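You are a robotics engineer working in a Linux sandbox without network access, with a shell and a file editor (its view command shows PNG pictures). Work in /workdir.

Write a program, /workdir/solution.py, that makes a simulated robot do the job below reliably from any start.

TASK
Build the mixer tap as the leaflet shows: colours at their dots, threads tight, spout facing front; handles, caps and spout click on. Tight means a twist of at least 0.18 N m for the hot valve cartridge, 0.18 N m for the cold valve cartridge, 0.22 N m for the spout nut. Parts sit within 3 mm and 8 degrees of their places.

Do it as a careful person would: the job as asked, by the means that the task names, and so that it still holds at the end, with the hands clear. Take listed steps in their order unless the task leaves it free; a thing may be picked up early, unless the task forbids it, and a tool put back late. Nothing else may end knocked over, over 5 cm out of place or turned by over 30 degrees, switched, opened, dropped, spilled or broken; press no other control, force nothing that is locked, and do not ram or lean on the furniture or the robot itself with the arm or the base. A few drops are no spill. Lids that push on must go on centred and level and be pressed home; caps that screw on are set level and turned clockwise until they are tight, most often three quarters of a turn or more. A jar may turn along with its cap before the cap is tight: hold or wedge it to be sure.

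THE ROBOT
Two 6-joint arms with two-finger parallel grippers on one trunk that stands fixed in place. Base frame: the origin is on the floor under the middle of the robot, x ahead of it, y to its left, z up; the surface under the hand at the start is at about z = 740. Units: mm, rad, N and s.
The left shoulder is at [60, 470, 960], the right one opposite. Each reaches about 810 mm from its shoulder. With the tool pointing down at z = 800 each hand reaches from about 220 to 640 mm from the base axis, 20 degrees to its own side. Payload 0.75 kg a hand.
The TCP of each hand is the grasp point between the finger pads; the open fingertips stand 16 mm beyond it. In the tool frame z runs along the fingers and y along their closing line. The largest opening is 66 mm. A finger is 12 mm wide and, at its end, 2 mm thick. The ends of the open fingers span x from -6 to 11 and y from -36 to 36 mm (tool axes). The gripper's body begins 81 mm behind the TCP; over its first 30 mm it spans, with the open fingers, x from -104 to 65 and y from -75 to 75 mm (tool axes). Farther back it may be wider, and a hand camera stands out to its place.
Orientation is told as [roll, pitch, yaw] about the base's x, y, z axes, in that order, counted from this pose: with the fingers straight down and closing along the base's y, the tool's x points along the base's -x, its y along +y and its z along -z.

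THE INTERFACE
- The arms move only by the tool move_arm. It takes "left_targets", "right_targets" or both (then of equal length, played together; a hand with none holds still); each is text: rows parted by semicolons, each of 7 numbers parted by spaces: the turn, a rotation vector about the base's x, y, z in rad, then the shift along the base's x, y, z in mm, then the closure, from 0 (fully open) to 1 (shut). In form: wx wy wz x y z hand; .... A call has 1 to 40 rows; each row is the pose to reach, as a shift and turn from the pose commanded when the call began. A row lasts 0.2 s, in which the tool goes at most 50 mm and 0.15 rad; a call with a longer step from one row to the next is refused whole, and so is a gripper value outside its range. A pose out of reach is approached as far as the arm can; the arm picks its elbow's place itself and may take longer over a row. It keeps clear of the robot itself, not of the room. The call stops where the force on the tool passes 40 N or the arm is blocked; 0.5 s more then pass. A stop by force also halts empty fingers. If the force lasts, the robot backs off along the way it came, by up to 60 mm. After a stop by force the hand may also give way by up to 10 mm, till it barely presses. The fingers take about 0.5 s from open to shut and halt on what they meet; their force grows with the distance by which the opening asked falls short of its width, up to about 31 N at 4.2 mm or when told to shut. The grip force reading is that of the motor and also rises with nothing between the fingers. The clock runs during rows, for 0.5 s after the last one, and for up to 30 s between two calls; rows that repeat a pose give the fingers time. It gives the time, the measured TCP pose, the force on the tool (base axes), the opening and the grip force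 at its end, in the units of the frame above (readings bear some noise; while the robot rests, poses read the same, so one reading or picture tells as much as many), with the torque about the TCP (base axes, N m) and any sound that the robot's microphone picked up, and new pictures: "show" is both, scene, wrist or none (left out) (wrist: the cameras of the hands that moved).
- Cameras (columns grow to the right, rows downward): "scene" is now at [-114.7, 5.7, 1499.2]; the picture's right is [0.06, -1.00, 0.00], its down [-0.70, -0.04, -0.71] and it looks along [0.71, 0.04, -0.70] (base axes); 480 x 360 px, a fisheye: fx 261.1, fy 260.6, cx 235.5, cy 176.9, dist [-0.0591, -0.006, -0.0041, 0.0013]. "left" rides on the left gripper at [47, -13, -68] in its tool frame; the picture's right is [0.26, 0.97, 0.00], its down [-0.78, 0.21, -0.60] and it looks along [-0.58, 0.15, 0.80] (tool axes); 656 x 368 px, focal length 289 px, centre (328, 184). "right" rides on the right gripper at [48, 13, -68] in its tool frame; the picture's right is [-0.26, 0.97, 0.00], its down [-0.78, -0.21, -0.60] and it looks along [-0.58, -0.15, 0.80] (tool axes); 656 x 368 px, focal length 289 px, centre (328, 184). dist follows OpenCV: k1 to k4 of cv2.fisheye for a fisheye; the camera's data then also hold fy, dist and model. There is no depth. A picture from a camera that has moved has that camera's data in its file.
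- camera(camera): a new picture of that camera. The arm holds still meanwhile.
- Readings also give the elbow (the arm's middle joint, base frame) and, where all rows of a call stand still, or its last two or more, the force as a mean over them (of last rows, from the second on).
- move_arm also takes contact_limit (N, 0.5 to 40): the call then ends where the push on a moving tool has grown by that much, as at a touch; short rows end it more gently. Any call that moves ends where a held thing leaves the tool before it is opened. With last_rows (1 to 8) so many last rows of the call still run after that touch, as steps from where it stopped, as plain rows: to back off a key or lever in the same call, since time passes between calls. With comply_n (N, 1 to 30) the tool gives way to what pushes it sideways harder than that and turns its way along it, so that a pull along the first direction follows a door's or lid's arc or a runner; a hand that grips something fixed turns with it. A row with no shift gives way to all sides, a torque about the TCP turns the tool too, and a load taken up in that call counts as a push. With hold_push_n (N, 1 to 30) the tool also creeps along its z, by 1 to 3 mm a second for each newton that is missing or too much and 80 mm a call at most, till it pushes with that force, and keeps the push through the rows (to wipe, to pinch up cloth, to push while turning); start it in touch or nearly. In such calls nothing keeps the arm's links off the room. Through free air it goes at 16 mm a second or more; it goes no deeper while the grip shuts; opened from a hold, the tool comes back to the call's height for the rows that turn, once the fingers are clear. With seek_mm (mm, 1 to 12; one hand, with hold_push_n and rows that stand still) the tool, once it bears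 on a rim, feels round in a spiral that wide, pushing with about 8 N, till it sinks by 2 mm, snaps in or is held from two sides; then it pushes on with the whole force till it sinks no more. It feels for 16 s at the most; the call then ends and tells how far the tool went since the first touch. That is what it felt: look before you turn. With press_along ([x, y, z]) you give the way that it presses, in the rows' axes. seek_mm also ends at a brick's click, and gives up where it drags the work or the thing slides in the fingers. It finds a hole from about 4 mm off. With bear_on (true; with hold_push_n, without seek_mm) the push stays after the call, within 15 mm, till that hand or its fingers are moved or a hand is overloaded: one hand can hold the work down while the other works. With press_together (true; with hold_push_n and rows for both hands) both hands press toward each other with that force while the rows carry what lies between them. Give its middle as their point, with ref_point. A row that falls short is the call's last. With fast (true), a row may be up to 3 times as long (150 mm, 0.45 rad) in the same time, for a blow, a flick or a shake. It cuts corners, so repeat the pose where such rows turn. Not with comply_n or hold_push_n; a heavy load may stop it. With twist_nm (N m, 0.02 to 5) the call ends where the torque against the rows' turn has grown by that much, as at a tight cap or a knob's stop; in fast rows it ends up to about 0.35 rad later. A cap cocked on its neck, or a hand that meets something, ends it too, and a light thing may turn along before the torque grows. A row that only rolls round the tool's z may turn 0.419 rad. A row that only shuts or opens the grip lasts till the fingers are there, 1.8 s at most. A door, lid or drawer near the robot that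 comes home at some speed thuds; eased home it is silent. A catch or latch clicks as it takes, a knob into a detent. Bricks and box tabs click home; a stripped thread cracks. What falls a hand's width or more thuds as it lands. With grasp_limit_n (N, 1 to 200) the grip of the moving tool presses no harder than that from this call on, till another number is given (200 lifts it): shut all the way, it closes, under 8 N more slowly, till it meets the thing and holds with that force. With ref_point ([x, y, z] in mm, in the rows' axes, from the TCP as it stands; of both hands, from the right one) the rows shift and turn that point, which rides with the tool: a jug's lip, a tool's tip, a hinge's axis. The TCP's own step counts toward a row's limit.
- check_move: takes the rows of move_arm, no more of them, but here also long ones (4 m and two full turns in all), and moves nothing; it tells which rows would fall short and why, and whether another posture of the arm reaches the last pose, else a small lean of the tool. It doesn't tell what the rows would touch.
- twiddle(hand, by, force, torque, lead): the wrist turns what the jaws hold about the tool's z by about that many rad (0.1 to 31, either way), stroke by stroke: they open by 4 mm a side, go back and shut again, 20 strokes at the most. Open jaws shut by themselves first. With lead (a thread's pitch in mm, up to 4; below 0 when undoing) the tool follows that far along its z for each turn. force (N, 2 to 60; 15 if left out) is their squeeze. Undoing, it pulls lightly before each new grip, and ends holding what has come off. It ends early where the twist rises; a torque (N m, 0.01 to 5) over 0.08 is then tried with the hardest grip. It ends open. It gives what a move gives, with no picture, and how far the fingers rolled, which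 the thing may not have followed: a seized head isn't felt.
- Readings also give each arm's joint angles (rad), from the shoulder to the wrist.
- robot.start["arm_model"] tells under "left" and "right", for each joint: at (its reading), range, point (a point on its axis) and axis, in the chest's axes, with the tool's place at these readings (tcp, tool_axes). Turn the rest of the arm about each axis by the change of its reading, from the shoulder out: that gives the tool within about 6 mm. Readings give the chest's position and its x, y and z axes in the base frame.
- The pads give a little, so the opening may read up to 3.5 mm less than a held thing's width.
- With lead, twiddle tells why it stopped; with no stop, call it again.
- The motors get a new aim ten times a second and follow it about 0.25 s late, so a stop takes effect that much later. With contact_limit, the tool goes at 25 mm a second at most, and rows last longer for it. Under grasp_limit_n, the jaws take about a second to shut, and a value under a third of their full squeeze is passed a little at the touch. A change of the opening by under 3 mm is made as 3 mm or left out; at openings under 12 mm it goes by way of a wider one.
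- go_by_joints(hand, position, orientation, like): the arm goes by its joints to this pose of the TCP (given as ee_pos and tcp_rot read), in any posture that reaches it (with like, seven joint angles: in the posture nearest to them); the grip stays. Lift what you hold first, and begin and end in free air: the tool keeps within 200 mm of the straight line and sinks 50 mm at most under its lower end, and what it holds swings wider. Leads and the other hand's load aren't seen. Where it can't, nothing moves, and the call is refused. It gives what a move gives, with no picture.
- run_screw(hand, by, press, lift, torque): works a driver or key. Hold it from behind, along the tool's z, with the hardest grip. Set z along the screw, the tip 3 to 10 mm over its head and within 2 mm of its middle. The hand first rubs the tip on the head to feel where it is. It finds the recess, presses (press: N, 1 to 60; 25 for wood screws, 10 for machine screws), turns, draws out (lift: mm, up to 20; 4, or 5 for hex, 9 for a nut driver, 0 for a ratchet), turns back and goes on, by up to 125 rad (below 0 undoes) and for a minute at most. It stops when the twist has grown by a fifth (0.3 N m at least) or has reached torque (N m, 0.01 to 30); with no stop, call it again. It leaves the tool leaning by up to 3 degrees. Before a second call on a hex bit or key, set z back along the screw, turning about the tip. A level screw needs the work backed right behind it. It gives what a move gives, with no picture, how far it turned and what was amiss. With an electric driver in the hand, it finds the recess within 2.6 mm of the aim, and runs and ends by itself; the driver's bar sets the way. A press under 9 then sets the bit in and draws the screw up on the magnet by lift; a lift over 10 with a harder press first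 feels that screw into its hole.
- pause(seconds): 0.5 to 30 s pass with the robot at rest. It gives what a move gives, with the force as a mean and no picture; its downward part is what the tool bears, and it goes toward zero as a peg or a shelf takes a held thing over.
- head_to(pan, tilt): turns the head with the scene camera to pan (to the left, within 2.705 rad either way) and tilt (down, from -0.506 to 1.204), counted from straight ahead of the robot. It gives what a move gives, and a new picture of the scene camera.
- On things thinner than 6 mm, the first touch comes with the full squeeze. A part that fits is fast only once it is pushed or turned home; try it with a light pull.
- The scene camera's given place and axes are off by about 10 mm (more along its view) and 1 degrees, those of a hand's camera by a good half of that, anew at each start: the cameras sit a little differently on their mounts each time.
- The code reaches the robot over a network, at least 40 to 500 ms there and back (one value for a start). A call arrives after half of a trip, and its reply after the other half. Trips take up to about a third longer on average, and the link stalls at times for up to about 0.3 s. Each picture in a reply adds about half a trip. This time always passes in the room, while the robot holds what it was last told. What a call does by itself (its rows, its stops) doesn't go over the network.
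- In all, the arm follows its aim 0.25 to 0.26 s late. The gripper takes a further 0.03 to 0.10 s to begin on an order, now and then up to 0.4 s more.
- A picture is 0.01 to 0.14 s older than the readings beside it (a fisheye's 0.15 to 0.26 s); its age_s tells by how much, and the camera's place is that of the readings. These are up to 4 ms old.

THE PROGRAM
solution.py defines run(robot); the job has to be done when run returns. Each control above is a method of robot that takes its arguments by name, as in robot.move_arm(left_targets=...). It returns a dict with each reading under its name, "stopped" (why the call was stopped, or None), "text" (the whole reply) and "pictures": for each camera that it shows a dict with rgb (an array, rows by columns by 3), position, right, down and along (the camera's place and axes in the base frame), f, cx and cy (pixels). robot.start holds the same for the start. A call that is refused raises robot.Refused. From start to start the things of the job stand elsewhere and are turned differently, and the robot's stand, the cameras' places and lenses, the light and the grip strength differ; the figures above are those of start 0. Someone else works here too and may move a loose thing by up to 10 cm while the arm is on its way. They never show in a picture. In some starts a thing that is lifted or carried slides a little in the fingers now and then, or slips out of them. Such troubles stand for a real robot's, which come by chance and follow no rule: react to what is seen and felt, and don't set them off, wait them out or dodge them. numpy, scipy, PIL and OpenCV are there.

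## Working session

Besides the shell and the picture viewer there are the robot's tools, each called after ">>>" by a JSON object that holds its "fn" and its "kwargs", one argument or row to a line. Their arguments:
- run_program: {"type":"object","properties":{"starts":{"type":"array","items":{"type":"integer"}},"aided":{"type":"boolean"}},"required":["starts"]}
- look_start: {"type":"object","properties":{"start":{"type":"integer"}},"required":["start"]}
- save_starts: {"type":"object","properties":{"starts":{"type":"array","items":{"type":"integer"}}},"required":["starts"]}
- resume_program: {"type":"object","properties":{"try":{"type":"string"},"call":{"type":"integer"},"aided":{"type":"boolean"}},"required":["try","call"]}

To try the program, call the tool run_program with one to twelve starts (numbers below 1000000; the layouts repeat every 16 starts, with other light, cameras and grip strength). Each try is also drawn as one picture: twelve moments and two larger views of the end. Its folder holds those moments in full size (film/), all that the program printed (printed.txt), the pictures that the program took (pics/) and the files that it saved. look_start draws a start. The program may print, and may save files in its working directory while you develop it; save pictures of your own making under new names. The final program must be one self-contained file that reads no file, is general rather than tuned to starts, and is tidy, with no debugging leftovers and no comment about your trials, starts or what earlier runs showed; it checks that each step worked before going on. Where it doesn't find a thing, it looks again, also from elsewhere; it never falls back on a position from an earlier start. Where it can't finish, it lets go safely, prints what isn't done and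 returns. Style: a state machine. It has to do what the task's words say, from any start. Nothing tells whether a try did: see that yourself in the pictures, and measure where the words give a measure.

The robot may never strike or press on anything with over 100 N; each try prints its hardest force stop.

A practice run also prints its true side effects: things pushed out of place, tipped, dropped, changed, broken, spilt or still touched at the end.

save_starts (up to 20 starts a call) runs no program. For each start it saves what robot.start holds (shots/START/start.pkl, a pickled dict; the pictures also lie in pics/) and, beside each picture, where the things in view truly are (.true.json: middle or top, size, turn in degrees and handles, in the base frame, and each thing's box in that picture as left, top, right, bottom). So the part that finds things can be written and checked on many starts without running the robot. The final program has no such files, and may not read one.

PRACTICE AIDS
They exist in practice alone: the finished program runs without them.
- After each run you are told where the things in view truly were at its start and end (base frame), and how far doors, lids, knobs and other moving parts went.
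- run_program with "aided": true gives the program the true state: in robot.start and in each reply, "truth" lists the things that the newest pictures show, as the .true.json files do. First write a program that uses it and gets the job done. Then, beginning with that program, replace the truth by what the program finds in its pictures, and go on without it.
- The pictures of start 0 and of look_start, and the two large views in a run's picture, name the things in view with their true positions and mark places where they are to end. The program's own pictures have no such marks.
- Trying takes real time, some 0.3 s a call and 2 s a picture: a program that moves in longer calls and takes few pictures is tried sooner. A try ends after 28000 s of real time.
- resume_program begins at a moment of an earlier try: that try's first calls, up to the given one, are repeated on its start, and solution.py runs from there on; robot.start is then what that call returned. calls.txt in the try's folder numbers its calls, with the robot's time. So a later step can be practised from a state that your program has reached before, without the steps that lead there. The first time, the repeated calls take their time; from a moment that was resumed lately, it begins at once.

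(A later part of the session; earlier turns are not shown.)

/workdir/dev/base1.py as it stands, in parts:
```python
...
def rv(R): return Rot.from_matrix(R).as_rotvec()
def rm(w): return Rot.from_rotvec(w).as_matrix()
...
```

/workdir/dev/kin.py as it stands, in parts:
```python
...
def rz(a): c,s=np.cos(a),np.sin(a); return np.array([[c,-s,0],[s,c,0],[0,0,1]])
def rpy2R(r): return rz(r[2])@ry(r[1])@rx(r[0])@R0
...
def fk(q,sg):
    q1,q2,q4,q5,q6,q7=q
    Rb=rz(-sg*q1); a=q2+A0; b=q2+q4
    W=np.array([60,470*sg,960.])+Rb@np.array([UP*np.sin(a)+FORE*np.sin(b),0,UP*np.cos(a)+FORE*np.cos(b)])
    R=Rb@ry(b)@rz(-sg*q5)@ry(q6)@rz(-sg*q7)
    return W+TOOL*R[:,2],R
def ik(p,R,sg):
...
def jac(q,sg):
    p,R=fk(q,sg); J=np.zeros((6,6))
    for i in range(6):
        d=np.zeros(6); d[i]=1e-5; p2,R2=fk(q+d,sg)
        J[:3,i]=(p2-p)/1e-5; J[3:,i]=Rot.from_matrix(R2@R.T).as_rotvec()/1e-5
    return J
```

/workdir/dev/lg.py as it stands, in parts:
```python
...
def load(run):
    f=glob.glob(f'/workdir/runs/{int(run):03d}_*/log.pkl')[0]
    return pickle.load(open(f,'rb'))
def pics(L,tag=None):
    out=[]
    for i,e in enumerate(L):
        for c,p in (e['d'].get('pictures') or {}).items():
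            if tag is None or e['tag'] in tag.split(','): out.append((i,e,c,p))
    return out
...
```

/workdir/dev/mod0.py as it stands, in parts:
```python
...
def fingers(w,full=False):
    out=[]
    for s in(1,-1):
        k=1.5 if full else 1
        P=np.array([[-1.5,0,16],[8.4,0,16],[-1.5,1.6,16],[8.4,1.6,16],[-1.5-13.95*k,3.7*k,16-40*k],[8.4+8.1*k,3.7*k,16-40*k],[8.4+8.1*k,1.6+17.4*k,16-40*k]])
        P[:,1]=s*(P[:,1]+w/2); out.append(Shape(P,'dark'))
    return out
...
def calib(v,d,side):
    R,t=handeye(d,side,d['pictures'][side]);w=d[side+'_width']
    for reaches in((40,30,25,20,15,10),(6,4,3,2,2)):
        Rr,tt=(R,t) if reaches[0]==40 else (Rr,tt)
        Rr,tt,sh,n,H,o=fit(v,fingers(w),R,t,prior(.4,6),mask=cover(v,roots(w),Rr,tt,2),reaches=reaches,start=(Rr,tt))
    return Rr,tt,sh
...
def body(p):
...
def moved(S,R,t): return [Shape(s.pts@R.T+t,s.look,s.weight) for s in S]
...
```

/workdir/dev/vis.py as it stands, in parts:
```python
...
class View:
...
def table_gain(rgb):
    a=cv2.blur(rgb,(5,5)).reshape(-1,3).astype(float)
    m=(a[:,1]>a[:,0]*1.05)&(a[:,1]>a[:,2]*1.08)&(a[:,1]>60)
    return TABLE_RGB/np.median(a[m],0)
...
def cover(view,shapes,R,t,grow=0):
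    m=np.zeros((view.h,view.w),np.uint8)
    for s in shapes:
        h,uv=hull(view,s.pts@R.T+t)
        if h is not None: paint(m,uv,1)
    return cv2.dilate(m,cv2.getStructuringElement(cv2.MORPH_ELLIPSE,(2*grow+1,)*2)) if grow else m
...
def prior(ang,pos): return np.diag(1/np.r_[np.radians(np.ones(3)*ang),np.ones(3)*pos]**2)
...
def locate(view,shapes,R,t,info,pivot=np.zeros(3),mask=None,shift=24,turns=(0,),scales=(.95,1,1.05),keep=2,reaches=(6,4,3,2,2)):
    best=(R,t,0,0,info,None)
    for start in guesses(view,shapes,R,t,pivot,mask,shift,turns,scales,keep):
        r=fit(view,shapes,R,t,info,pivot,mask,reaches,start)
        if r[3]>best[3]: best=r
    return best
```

View /workdir/pics/m.png

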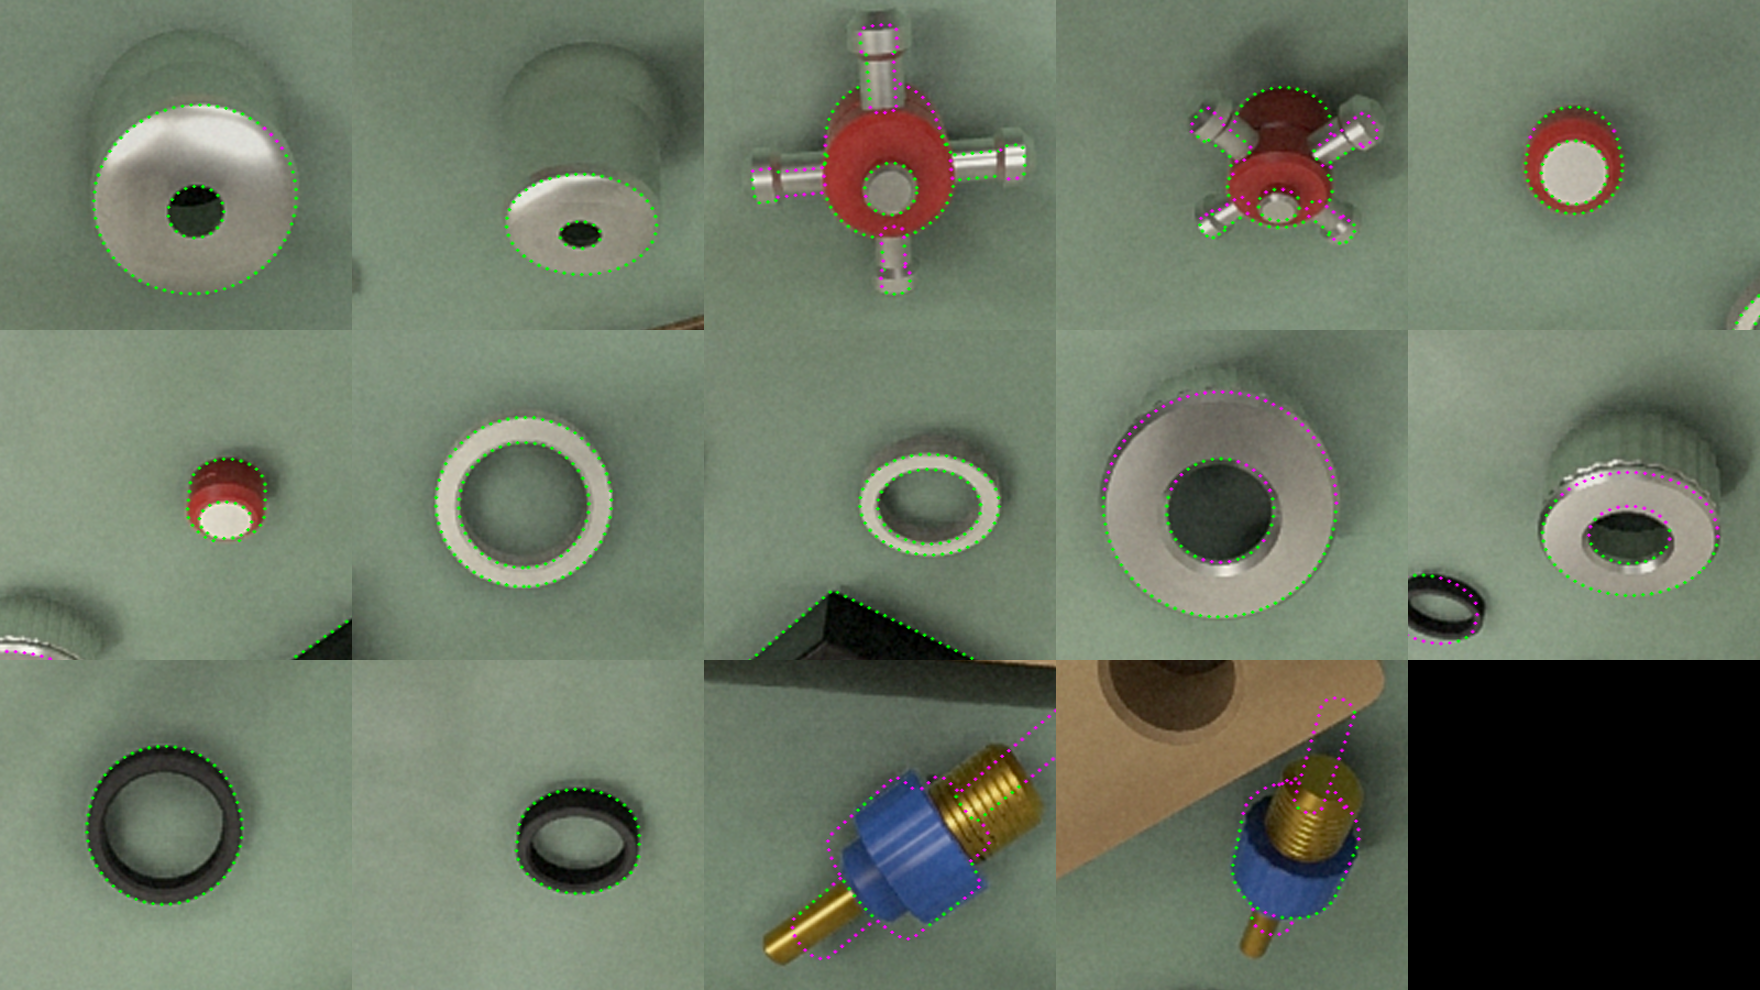

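```bash
cd /workdir/dev; cat > t11.py <<'E'
from mod0 import *
from scipy.optimize import least_squares
L=load(4);L5=load(5)
p=L5[3]['d']['pictures']['left'];gain=table_gain(p['rgb']);Rh,th,sh=calib(View(p,gain),L5[3]['d'],'left')
par,poses=pickle.load(open('ba2.pkl','rb'))
def qof(d): return ik(d['left_ee_pos'],rpy2R(d['left_tcp_rot']),1)
D=[(i,qof(L[i]['d']),R.T@Rh,R.T@(th-t)) for i,(R,t) in poses.items() if L[i]['tag'] in('body','port','ring')]
def grav(q):
    J=jac(q,1);return J[2]/500
def model(x,q,mode):
    dq=x[:6].copy()
    if 'g' in mode: dq=dq+x[15:21]*grav(q)
    p,R=fk(q+dq,1)
    if 'p' in mode: p=fk(q,1)[0]+ (p-fk(q,1)[0])*x[21]
    return p+R@x[6:9]*('t' in mode)+x[9:12]*('b' in mode),R@rm(x[12:15]*('r' in mode))
for mode in('','t','tb','tbr','tbrg','trg','tbrp','tbrgp'):
    def res(x):
        r=[]
        for i,q,R,p in D: pm,Rm=model(x,q,mode);r+=list(p-pm)+list(rv(Rm.T@R)*200)
        return np.r_[r,x*.01]
    r=least_squares(res,np.zeros(22));E=r.fun[:-22].reshape(-1,6)
    print(mode,'rms',E[:,:3].std(0),np.degrees(E[:,3:].std(0)/200),'dq',np.degrees(r.x[:6]),'t',r.x[6:9],'b',r.x[9:12],'r',np.degrees(r.x[12:15]),'g',np.degrees(r.x[15:21]),r.x[21].round(2))
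S=moved(body(par),rz(par['byaw']/200),np.array([par['bx'],par['by'],740]));M=None
for i,e,c,p in pics(L5,'ctl'):
    v=View(p,gain);M=cover(v,fingers(66,True),Rh,th,4);d=e['d'];Rt=rpy2R(d['left_tcp_rot']);pt=np.array(d['left_ee_pos'])
    R=Rh@(Rt@rm(np.radians([-2,0,7]))).T
    R,t,sh,n,H,o=locate(v,S,R,th-R@pt,prior(3,8),np.array([490,150,780.]),M)
    print(i,round(sh,2),np.degrees(rv(Rt.T@R.T@Rh)),R.T@(th-t)-pt,pt)
E
python3 t11.py
```

```text
 rms [0.87 0.49 0.43] [0.16 0.48 0.19] dq [ 0.77  1.02 -1.28 -2.57  1.48 -4.67] t [0. 0. 0.] b [0. 0. 0.] r [0. 0. 0.] g [0. 0. 0. 0. 0. 0.] 0.0
t rms [0.72 0.46 0.49] [0.15 0.48 0.19] dq [ 0.72  1.01 -1.09 -2.54  1.34 -4.73] t [-1.15 -0.38 -0.71] b [0. 0. 0.] r [0. 0. 0.] g [0. 0. 0. 0. 0. 0.] 0.0
tb rms [0.52 0.3  0.27] [0.13 0.48 0.19] dq [ 0.44  0.58 -0.61 -2.54  1.32 -4.98] t [-0.59  0.02 -1.34] b [ 0.64 -3.78 -1.75] r [0. 0. 0.] g [0. 0. 0. 0. 0. 0.] 0.0
tbr rms [0.43 0.27 0.26] [0.1  0.48 0.19] dq [ 0.59  0.38 -0.5  -2.46  1.3  -2.03] t [-0.53 -0.16 -1.07] b [ 1.69 -2.53 -2.61] r [-0.18  0.19  2.86] g [0. 0. 0. 0. 0. 0.] 0.0
tbrg rms [0.54 0.35 0.32] [0.1  0.42 0.2 ] dq [ 0.61  0.2  -0.49 -2.45  1.44 -0.46] t [-0.58 -0.17 -2.74] b [ 1.86 -2.4  -5.46] r [-0.19  0.32  4.43] g [-0.   -0.06  0.04  1.54  2.46  0.  ] 0.0
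trg rms [0.74 0.48 0.43] [0.12 0.42 0.2 ] dq [ 0.69  1.59 -1.32 -2.42  1.32 -3.11] t [-0.78 -0.36 -0.61] b [-0. -0. -0.] r [-0.23  0.25  1.72] g [-0.    0.59 -0.39  0.96  2.13  0.  ] 0.0
tbrp rms [0.43 0.27 0.26] [0.1  0.48 0.19] dq [ 0.59  0.38 -0.5  -2.46  1.3  -1.04] t [-0.53 -0.18 -1.05] b [ 1.67 -2.53 -2.6 ] r [-0.18  0.19  3.85] g [0. 0. 0. 0. 0. 0.] 1.0
tbrgp rms [0.54 0.35 0.32] [0.1  0.42 0.2 ] dq [ 0.6   0.2  -0.49 -2.45  1.44 -4.06] t [-0.59 -0.14 -2.73] b [ 1.85 -2.4  -5.46] r [-0.18  0.33  0.82] g [-0.   -0.06  0.04  1.54  2.47  0.  ] 1.0
24 0.98 [-1.9   0.44  7.34] [ 1.05 -1.35 -2.35] [472.5 168.1 853.2]
29 0.99 [-1.95  0.45  7.33] [ 0.69 -1.16 -2.55] [476.  169.6 851.9]
30 0.99 [-1.93  0.42  7.36] [ 1.   -1.51 -2.57] [478.  169.7 851.3]
35 0.98 [-1.99  0.46  7.34] [ 1.06 -1.2  -2.57] [475.1 170.9 847.4]
36 0.99 [-1.96  0.44  7.33] [ 1.03 -1.33 -2.84] [473.4 171.  846.3]
37 0.99 [-1.94  0.43  7.37] [ 1.14 -1.18 -2.61] [470.  172.  842.8]
38 0.98 [-2.06  0.46  7.31] [ 1.18 -1.31 -2.7 ] [467.8 172.5 841. ]
39 0.99 [-2.04  0.45  7.33] [ 1.26 -1.32 -2.71] [467.7 172.5 841.1]
40 0.99 [-2.06  0.46  7.3 ] [ 0.98 -1.21 -2.83] [469.6 171.1 843.6]
45 1.0 [-1.94  0.44  7.4 ] [ 0.98 -1.36 -2.84] [471.8 175.9 842.7]
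46 0.99 [-1.92  0.44  7.33] [ 0.82 -1.39 -2.66] [471.2 178.8 840.3]
51 1.0 [-1.98  0.44  7.35] [ 0.98 -1.37 -2.74] [470.2 175.4 842.2]
52 1.0 [-1.97  0.49  7.31] [ 0.84 -1.3  -2.5 ] [469.9 173.6 842.8]
53 0.99 [-2.05  0.45  7.28] [ 0.76 -1.32 -2.58] [470.2 171.6 844.3]
54 0.98 [-1.94  0.43  7.32] [ 1.29 -1.12 -2.65] [470.5 168.9 846.8]
55 0.99 [-1.96  0.4   7.32] [ 1.28 -1.2  -2.66] [470.7 168.8 847. ]
56 0.98 [-2.03  0.38  7.27] [ 1.04 -1.19 -2.45] [471.5 169.5 846.8]
61 0.99 [-2.03  0.48  7.28] [ 0.89 -1.38 -2.48] [470.9 170.8 846.6]
62 0.99 [-2.    0.37  7.34] [ 1.31 -1.5  -2.63] [469.9 171.5 846.7]
67 0.98 [-2.03  0.43  7.34] [ 1.1  -1.4  -2.57] [471.3 170.8 847.6]
68 0.99 [-1.96  0.44  7.35] [ 0.88 -1.39 -2.51] [472.1 170.2 847.7]
69 0.99 [-1.99  0.43  7.35] [ 0.9  -1.41 -2.49] [472.3 170.1 847.5]
70 0.99 [-1.93  0.47  7.3 ] [ 1.06 -1.41 -2.71] [472.4 169.8 847.3]
71 0.99 [-1.94  0.5   7.3 ] [ 1.07 -1.41 -2.69] [472.3 169.9 847.1]
72 0.98 [-1.96  0.45  7.29] [ 1.02 -1.26 -2.68] [471.7 170.5 846.8]
```

```bash
cd /workdir/dev; cat > t11.py <<'E'
from mod0 import *
from scipy.optimize import least_squares
L=load(4);L5=load(5)
p=L5[3]['d']['pictures']['left'];gain=table_gain(p['rgb']);Rh,th,sh=calib(View(p,gain),L5[3]['d'],'left')
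par,poses=pickle.load(open('ba2.pkl','rb'))
def qof(d): return ik(d['left_ee_pos'],rpy2R(d['left_tcp_rot']),1)
D=[(i,qof(L[i]['d']),R.T@Rh,R.T@(th-t)) for i,(R,t) in poses.items() if L[i]['tag'] in('body','port')]
for i,q,R,p in D: print(i,np.degrees(q).round(),np.degrees(ik(p,R,1)-q))
def model(x,q,mode):
    dq=x[:6].copy()
    if 'g' in mode: dq=dq+x[15:21]*jac(q,1)[2]/500
    if 's' in mode: dq=dq+x[21:27]*q
    p,R=fk(q+dq,1)
    return p+R@x[6:9]*('t' in mode)+x[9:12]*('b' in mode),R@rm(x[12:15]*('r' in mode))
for mode in('b','tb','tbr','tbrg','tbrs'):
    def res(x):
        r=[]
        for i,q,R,p in D: pm,Rm=model(x,q,mode);r+=list(p-pm)+list(rv(Rm.T@R)*200)
        return np.r_[r,x*.01]
    r=least_squares(res,np.zeros(27));E=r.fun[:-27].reshape(-1,6)
    print(mode,'rms',E[:,:3].std(0),np.degrees(E[:,3:].std(0)/200),'dq',np.degrees(r.x[:6]),'t',r.x[6:9],'b',r.x[9:12],'r',np.degrees(r.x[12:15]),'g',np.degrees(r.x[15:21]),r.x[21:]*100)
E
python3 t11.py
```

```text
2 [36. 27. 62.  1. 91.  2.] [ 0.7   1.47 -1.99 -2.43  1.96 -4.75]
3 [38. 33. 60.  0. 86. 33.] [ 0.81  1.45 -1.97 -2.58  1.9  -4.59]
4 [41. 30. 79. -7. 64. 44.] [ 0.77  1.22 -1.58 -2.61  1.73 -4.66]
5 [ 33.  34.  64.   1.  82. -32.] [ 0.79  1.03 -1.21 -2.58  1.24 -4.65]
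6 [ 32.  38.  60.   1.  82. -58.] [ 0.79  1.36 -1.92 -2.57  1.86 -4.54]
7 [ 35.  13. 116.   2.  20.  -2.] [ 0.93  1.01 -1.14 -3.65  1.39 -3.48]
8 [ 51.  24. 107. -49.  36.  89.] [ 0.66  1.02 -1.26 -2.26  1.49 -5.11]
9 [ 17.  26. 104.  48.  42. -92.] [ 1.07  0.78 -0.99 -2.93  0.84 -4.15]
10 [34. 37. 79.  1. 54. -1.] [ 0.9   1.01 -1.39 -2.94  1.56 -4.22]
13 [ 42.  38.  69. -10.  70.  71.] [ 0.78  1.22 -1.61 -2.72  1.67 -4.62]
11 [ 41.  34.  88. -19.  45.  53.] [ 0.75  1.05 -1.43 -2.56  1.69 -4.68]
12 [ 26.  36.  83.  22.  52. -66.] [ 0.97  0.95 -1.35 -3.01  1.38 -4.06]
14 [27. 32. 89.  1. 48. -1.] [ 0.86  0.88 -1.09 -2.75  1.26 -4.45]
15 [ 38.  25. 108. -43.  32.  81.] [ 0.78  0.99 -1.29 -2.26  1.69 -5.01]
16 [ 14.  27. 105.  43.  38. -85.] [ 1.05  0.69 -0.86 -2.84  0.82 -4.2 ]
17 [40. 51. 56.  1. 64. -1.] [ 0.77  1.36 -2.14 -2.74  2.04 -4.47]
18 [ 50.  39.  83. -32.  40.  65.] [ 0.72  1.18 -1.63 -2.51  1.78 -4.84]
19 [ 31.  41.  79.  33.  46. -71.] [ 0.9   0.9  -1.29 -3.14  1.15 -3.99]
b rms [0.28 0.31 0.29] [0.09 0.1  0.06] dq [ 0.35  0.41 -0.4  -2.59  1.19 -5.01] t [-0.  0.  0.] b [ 0.47 -4.97 -0.78] r [0. 0. 0.] g [0. 0. 0. 0. 0. 0.] [0. 0. 0. 0. 0. 0.]
tb rms [0.26 0.29 0.29] [0.08 0.1  0.06] dq [ 0.32  0.48 -0.44 -2.59  1.16 -5.03] t [-0.08  0.36  0.34] b [-0.17 -5.21 -0.15] r [0. 0. 0.] g [0. 0. 0. 0. 0. 0.] [0. 0. 0. 0. 0. 0.]
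tbr rms [0.16 0.23 0.26] [0.09 0.11 0.05] dq [ 0.48  0.4  -0.39 -2.54  1.16 -2.47] t [-0.11  0.21  0.3 ] b [ 0.88 -3.95 -0.64] r [-0.12  0.06  2.45] g [0. 0. 0. 0. 0. 0.] [0. 0. 0. 0. 0. 0.]
tbrg rms [0.15 0.25 0.25] [0.09 0.1  0.05] dq [ 0.41  0.87 -1.23 -2.55  1.13 -3.14] t [-0.15  0.27  1.02] b [ 0.2  -4.29  1.11] r [-0.1  -0.    1.82] g [-0.    0.31 -1.3  -0.66  0.53  0.  ] [0. 0. 0. 0. 0. 0.]
tbrs rms [0.16 0.25 0.23] [0.09 0.1  0.05] dq [ 0.5   0.46 -0.08 -2.55  1.11 -3.26] t [-0.01  0.21  0.38] b [ 1.32 -4.21 -0.04] r [-0.13  0.01  1.65] g [-0. -0. -0.  0.  0.  0.] [-0.06 -0.25 -0.21 -0.1  -0.05  0.05]
```

```bash
cd /workdir; ls; ls dev runs; cat dev/kin.py; cat dev/base1.py
```

```text
dev
list_truth.py
pics
runs
shots
solution.py
start0
dev:
ba1.pkl
ba2.pkl
base0.py
base1.py
dv.py
init4.pkl
kin.py
lg.py
mod0.py
mont.py
t1.py
t10.py
t11.py
t2.py
t3.py
t4.py
t5.py
t6.py
t7.py
t8.py
t9.py
vis.py

runs:
002_start1
003_start0
004_start4
005_start4
import numpy as np
from scipy.spatial.transform import Rotation as Rot
R0=np.diag([-1.,1.,-1.])
def rx(a): c,s=np.cos(a),np.sin(a); return np.array([[1,0,0],[0,c,-s],[0,s,c]])
def ry(a): c,s=np.cos(a),np.sin(a); return np.array([[c,0,s],[0,1,0],[-s,0,c]])
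def rz(a): c,s=np.cos(a),np.sin(a); return np.array([[c,-s,0],[s,c,0],[0,0,1]])
def rpy2R(r): return rz(r[2])@ry(r[1])@rx(r[0])@R0
def R2rpy(R): return Rot.from_matrix(R@R0).as_euler('xyz')
def ori(psi,lean=0): return rz(psi)@ry(-lean)@R0
UP=305.84;A0=0.19597;FORE=300.04;TOOL=199.73
SG={'left':1,'right':-1}
def fk(q,sg):
    q1,q2,q4,q5,q6,q7=q
    Rb=rz(-sg*q1); a=q2+A0; b=q2+q4
    W=np.array([60,470*sg,960.])+Rb@np.array([UP*np.sin(a)+FORE*np.sin(b),0,UP*np.cos(a)+FORE*np.cos(b)])
    R=Rb@ry(b)@rz(-sg*q5)@ry(q6)@rz(-sg*q7)
    return W+TOOL*R[:,2],R
def ik(p,R,sg):
    W=np.asarray(p)-TOOL*R[:,2]-np.array([60,470*sg,960.])
    az=np.arctan2(W[1],W[0]); r=np.hypot(W[0],W[1]); D=np.hypot(r,W[2])
    if D>UP+FORE-0.05: return None
    el=np.arctan2(r,W[2])
    a=el-np.arccos((UP**2+D**2-FORE**2)/(2*UP*D)); b=el+np.arccos((FORE**2+D**2-UP**2)/(2*FORE*D))
    M=(rz(az)@ry(b)).T@R
    q6=np.arccos(np.clip(M[2,2],-1,1)); q5=np.arctan2(M[1,2],M[0,2]); q7=np.arctan2(M[2,1],-M[2,0])
    return np.array([-sg*az,a-A0,b-a+A0,-sg*q5,q6,-sg*q7])
def jac(q,sg):
    p,R=fk(q,sg); J=np.zeros((6,6))
    for i in range(6):
        d=np.zeros(6); d[i]=1e-5; p2,R2=fk(q+d,sg)
        J[:3,i]=(p2-p)/1e-5; J[3:,i]=Rot.from_matrix(R2@R.T).as_rotvec()/1e-5
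    return J
import pickle, time
CAMT={'left':(np.array([47,-13,-68.]),np.array([[0.26,0.97,0],[-0.78,0.21,-0.6],[-0.58,0.15,0.8]])),
      'right':(np.array([48,13,-68.]),np.array([[-0.26,0.97,0],[-0.78,-0.21,-0.6],[-0.58,-0.15,0.8]]))}
LOG=[]
def dump():
    pickle.dump(LOG,open('log.pkl','wb'))
def rv(R): return Rot.from_matrix(R).as_rotvec()
def rm(w): return Rot.from_rotvec(w).as_matrix()
class Arm:
    def __init__(s,robot,side):
        s.r=robot; s.side=side; s.sg=SG[side]; s.take(robot.start); s.cp=s.p.copy(); s.cR=s.R.copy(); s.grip=0.0
    def take(s,d):
        s.d=d; s.p=np.array(d[s.side+'_ee_pos'],float); s.R=rpy2R(d[s.side+'_tcp_rot']); s.w=d[s.side+'_width']; s.f=np.array(d[s.side+'_wrist_force']); s.q=np.delete(d[s.side+'_joint angles'],2); s.t=np.array(d[s.side+'_torque'])
    def path(s,poses,show='none',tag='',**kw):
        rows=[np.r_[rv(R@s.cR.T),p-s.cp,g] for p,R,g in poses]
        d=s.r.move_arm(**{s.side+'_targets':';'.join(' '.join('%.5f'%v for v in r) for r in rows)},show=show,**kw)
        s.cp=poses[-1][0].copy(); s.cR=poses[-1][1].copy(); s.grip=poses[-1][2]; s.take(d)
        LOG.append(dict(side=s.side,tag=tag,cp=s.cp,cR=s.cR,grip=s.grip,d=d))
        if d['stopped']: print('STOP',tag,d['stopped'])
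        return d
    def line(s,p=None,R=None,grip=None,step=40,astep=0.14,extra=0,p0=None,R0_=None):
        p0=s.cp if p0 is None else p0; Ra=s.cR if R0_ is None else R0_
        p=p0 if p is None else np.array(p,float); R=Ra if R is None else R
        g=s.grip if grip is None else grip
        dp=p-p0; w=rv(R@Ra.T)
        n=max(1,int(np.ceil(max(np.linalg.norm(dp)/step,np.linalg.norm(w)/astep))))
        P=[(p0+dp*i/n,rm(w*i/n)@Ra,g) for i in range(1,n+1)]
        return P+[P[-1]]*extra
    def go(s,p=None,R=None,grip=None,step=40,astep=0.14,extra=0,**kw):
        return s.path(s.line(p,R,grip,step,astep,extra),**kw)
    def ok(s,p,R,rmax=595):
        q=ik(p,R,s.sg)
        if q is None: return False
        W=np.asarray(p)-TOOL*R[:,2]-[60,470*s.sg,960]
        return np.linalg.norm(W)<rmax and q[1]<1.2 and abs(q[5])<3 and q[4]<2.15 and abs(q[3])<2.5
    def view(s,t,psi,lean,dist,uv=(328,100)):
        R=ori(psi,lean); c,A=CAMT[s.side]
        r=A[2]+A[0]*(uv[0]-328)/289.4+A[1]*(uv[1]-184)/289.4; r/=np.linalg.norm(r)
        return np.array(t)-R@(c+r*dist),R
    def radial(s,t): return np.arctan2(t[1]-470*s.sg,t[0]-60)
    def hop(s,p,R,zs=880,**kw):
        z=max(zs,p[2],s.cp[2]); a=np.r_[s.cp[:2],z]; b=np.r_[p[:2],z]
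        if not s.ok(a,s.cR): a=s.cp
        if not s.ok(b,R): b=np.array(p)
        P=s.line(a)+s.line(b,R,p0=a)+s.line(p,R,p0=b,R0_=R,extra=2)
        while len(P)>40: s.path(P[:30]); P=P[30:]
        return s.path(P,**kw)
```

```bash
cd /workdir; cat dev/vis.py
```

```text
import numpy as np, cv2
from scipy.spatial.transform import Rotation as Rot
def rv(R): return Rot.from_matrix(R).as_rotvec()
def rm(w): return Rot.from_rotvec(w).as_matrix()
TABLE_RGB=np.array([110.,128.,105.])
LOOKS={'dark':(-.33,-.34,-.33),'light':(.4,0,.4),'steel':(1.1,-1.4,.9),'deck':(1.0,-1.1,.8),'brass':(.6,.1,-.75),'red':(.8,-.6,-.1),
       'blue':(-.5,-.3,.9),'white':(.1,.3,.4),'wood':(1.0,-.6,-.4)}
class View:
    def __init__(s,pic,gain):
        s.rgb=pic['rgb'].astype(np.float32)*gain.astype(np.float32); s.f=pic['f']; s.c=np.array([pic['cx']-.5,pic['cy']-.5]); s.h,s.w=s.rgb.shape[:2]; s.maps={}
    def project(s,X): return X[...,:2]/np.maximum(X[...,2:],1.)*s.f+s.c
    def ray(s,uv): return np.r_[(np.asarray(uv)-s.c)/s.f,1.]
    def map(s,look,blur):
        if (look,blur) not in s.maps: s.maps[look,blur]=cv2.GaussianBlur(s.rgb@np.float32(LOOKS[look]),(0,0),blur)
        return s.maps[look,blur]
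    def read(s,look,blur,uv):
        m=uv.reshape(len(uv),-1,2).astype(np.float32)
        return cv2.remap(s.map(look,blur),m,None,cv2.INTER_LINEAR,borderMode=cv2.BORDER_REPLICATE).reshape(uv.shape[:-1])
def table_gain(rgb):
    a=cv2.blur(rgb,(5,5)).reshape(-1,3).astype(float)
    m=(a[:,1]>a[:,0]*1.05)&(a[:,1]>a[:,2]*1.08)&(a[:,1]>60)
    return TABLE_RGB/np.median(a[m],0)
class Shape:
    def __init__(s,pts,look,weight=1.): s.pts=np.asarray(pts,float); s.look=look; s.weight=weight
def circle(r,z,x=0,y=0,n=40):
    a=np.arange(n)*2*np.pi/n
    return np.c_[x+r*np.cos(a),y+r*np.sin(a),np.full(n,float(z))]
def lathe(profile,look,x=0,y=0,weight=1.): return Shape(np.vstack([circle(r,z,x,y) for r,z in profile]),look,weight)
def loop(corners,n=12):
    c=np.asarray(corners,float); k=np.arange(n)[:,None,None]/n
    return (c*(1-k)+np.roll(c,-1,0)*k).reshape(-1,3)
def hull(view,X):
    idx=np.flatnonzero(X[:,2]>8)
    if len(idx)<3: return None,None
    uv=view.project(X[idx]); h=cv2.convexHull(uv.astype(np.float32),returnPoints=False).ravel()
    return (idx[h],uv[h]) if len(h)>2 else (None,None)
def paint(img,uv,value): cv2.fillConvexPoly(img,np.round(uv*8).astype(np.int32),value,cv2.LINE_8,3)
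def cover(view,shapes,R,t,grow=0):
    m=np.zeros((view.h,view.w),np.uint8)
    for s in shapes:
        h,uv=hull(view,s.pts@R.T+t)
        if h is not None: paint(m,uv,1)
    return cv2.dilate(m,cv2.getStructuringElement(cv2.MORPH_ELLIPSE,(2*grow+1,)*2)) if grow else m
def outline(view,shapes,R,t,mask=None,gap=4.):
    label=np.full((view.h,view.w),255,np.uint8); S=[]
    for k,s in enumerate(shapes):
        X=s.pts@R.T+t; h,uv=hull(view,X)
        if h is None: continue
        paint(label,uv,k)
        if not s.weight: continue
        d=np.roll(uv,-1,0)-uv; ln=np.hypot(*d.T)+1e-9; cum=np.r_[0,np.cumsum(ln)]
        at=np.arange(.5*min(gap,cum[-1]/12),cum[-1],min(gap,cum[-1]/12)); e=np.searchsorted(cum,at,'right')-1; u=(at-cum[e])/ln[e]
        p=uv[e]+d[e]*u[:,None]; ok=(p>4).all(1)&(p[:,0]<view.w-5)&(p[:,1]<view.h-5)
        e,u,p=e[ok],u[ok],p[ok]; a,b=h[e],np.roll(h,-1)[e]
        u=u*X[a,2]/(u*X[a,2]+(1-u)*X[b,2])
        S.append((np.full(len(e),k),a,b,u,s.pts[a]*(1-u[:,None])+s.pts[b]*u[:,None],p,np.c_[d[e,1],-d[e,0]]/ln[e,None]))
    if not S: return None
    k,a,b,u,P,p,n=[np.concatenate(c) for c in zip(*S)]
    def at(img,off): q=np.round(p+off*n).astype(int); return img[q[:,1],q[:,0]]
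    looks=np.array([s.look for s in shapes]+['']*(256-len(shapes)))
    inner,outer=at(label,-1.5),at(label,2)
    ok=((inner<=k)|(inner==255)|(looks[inner]==looks[k]))&((outer<k)|(outer==255))&(looks[outer]!=looks[k])
    if mask is not None: ok&=at(mask,0)==0
    if not ok.any(): return None
    return dict(k=k[ok],a=a[ok],b=b[ok],u=u[ok],P=P[ok],p=p[ok],n=n[ok],look=looks[k[ok]],w=np.array([s.weight for s in shapes])[k[ok]])
def find_edges(view,o,reach):
    off=np.arange(-reach-1.5,reach+1.6,.5); n=o['n']; tan=np.c_[-n[:,1],n[:,0]]
    uv=o['p'][:,None,None]+off[None,:,None,None]*n[:,None,None]+np.array([-1.,0,1.])[None,None,:,None]*tan[:,None,None]
    prof=np.zeros(uv.shape[:2])
    for look in set(o['look']):
        i=o['look']==look; prof[i]=view.read(look,.7,uv[i]).mean(2)
    g=(prof[:,:-4]-prof[:,4:])/2; off=off[2:-2]
    peak=np.zeros_like(g); peak[:,1:-1]=g[:,1:-1]*((g[:,1:-1]>=g[:,:-2])&(g[:,1:-1]>g[:,2:]))
    j=np.argmax(np.minimum(peak,12+peak/4)*np.exp(-.5*(off/(reach+.5))**2),1).clip(1,len(off)-2); r=np.arange(len(j))
    a,b,c=g[r,j-1],g[r,j],g[r,j+1]
    return off[j]+.25*((a-c)/np.minimum(a-2*b+c,-1e-6)).clip(-2,2),peak[r,j]
def fit(view,shapes,R,t,info,pivot=np.zeros(3),mask=None,reaches=(8,5,3,2,2),start=None,gap=4.):
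    """pose (R,t) model->camera; info: 6x6 prior information about (rot in model axes, shift of pivot in model axes)"""
    R_0,c_0=R,R@pivot+t
    if start is not None: R,t=start
    share=0;H=info;o=None
    for reach in reaches:
        o=outline(view,shapes,R,t,mask,gap)
        if o is None: return R,t,0,0,info,None
        d,g=find_edges(view,o,reach); q=o['p']+d[:,None]*o['n']; w0=o['w']*np.clip((g-2)/5,0,1)
        for it in range(3):
            X=o['P']@R.T+t; r=((q-view.project(X))*o['n']).sum(1)
            G=(np.c_[o['n'],-(o['n']*X[:,:2]).sum(1)/X[:,2]]*view.f/X[:,2:])@R
            J=np.c_[np.cross(o['P']-pivot,G),G]
            w=w0/(1+(r/(.25*reach*(1.6-.3*it)))**2)**2/.8**2
            H=(J.T*w)@J+info; c=R@pivot+t
            x=np.linalg.solve(H,(J.T*w)@r-info@np.r_[rv(R_0.T@R),R_0.T@(c-c_0)])
            c=c+R@x[3:]; R=R@rm(x[:3]); t=c-R@pivot
        good=(np.abs(r)<1.2)&(g>3); o.update(q=q,good=good,r=r,w=w)
    return R,t,good.mean(),good.sum(),H,o
def prior(ang,pos): return np.diag(1/np.r_[np.radians(np.ones(3)*ang),np.ones(3)*pos]**2)
def guesses(view,shapes,R,t,pivot,mask,shift,turns,scales,keep):
    o=outline(view,shapes,R,t,None,5.)
    if o is None: return []
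    pick=np.linspace(0,len(o['p'])-1,min(len(o['p']),220)).astype(int)
    p,n,look,w=o['p'][pick],o['n'][pick],o['look'][pick],o['w'][pick]
    c=R@pivot+t; mid=view.project(c); steps=np.arange(-(shift//2)*2,shift+1,2)
    grads={}
    for name in set(look):
        m=view.map(name,1.6); g=np.dstack([cv2.Sobel(m,-1,1,0),cv2.Sobel(m,-1,0,1)])/-8
        if mask is not None: g[mask>0]=0
        g[[0,-1]]=g[:,[0,-1]]=0
        grads[name]=g/(np.linalg.norm(g,axis=2,keepdims=True)+3)
    found=[]
    for turn in np.radians(turns):
        A=np.array([[np.cos(turn),-np.sin(turn)],[np.sin(turn),np.cos(turn)]]); m=n@A.T
        for scale in scales:
            q=np.round(mid+scale*(p-mid)@A.T).astype(int); score=0
            for name,g in grads.items():
                i=look==name; G=g[(q[i,1,None]+steps).clip(0,view.h-1)[:,:,None],(q[i,0,None]+steps).clip(0,view.w-1)[:,None,:]]
                a=np.maximum(G[...,0]*m[i,0,None,None]+G[...,1]*m[i,1,None,None],0)
                score=score+np.tensordot(w[i],a**3,1)
            y,x=np.unravel_index(score.argmax(),score.shape); found.append((score[y,x],turn,scale,steps[x],steps[y]))
    out=[];seen=[]
    for _,turn,scale,dx,dy in sorted(found,reverse=True):
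        if any(np.hypot(dx-x,dy-y)<5 for x,y in seen): continue
        seen.append((dx,dy)); a=c/np.linalg.norm(c); b=view.ray(mid+[dx,dy]); b/=np.linalg.norm(b)
        Rn=rm(a*turn)@R; out.append((Rn,b*np.linalg.norm(c)/scale-Rn@pivot))
        if len(out)==keep: break
    return out
def locate(view,shapes,R,t,info,pivot=np.zeros(3),mask=None,shift=24,turns=(0,),scales=(.95,1,1.05),keep=2,reaches=(6,4,3,2,2)):
    best=(R,t,0,0,info,None)
    for start in guesses(view,shapes,R,t,pivot,mask,shift,turns,scales,keep):
        r=fit(view,shapes,R,t,info,pivot,mask,reaches,start)
        if r[3]>best[3]: best=r
    return best
```

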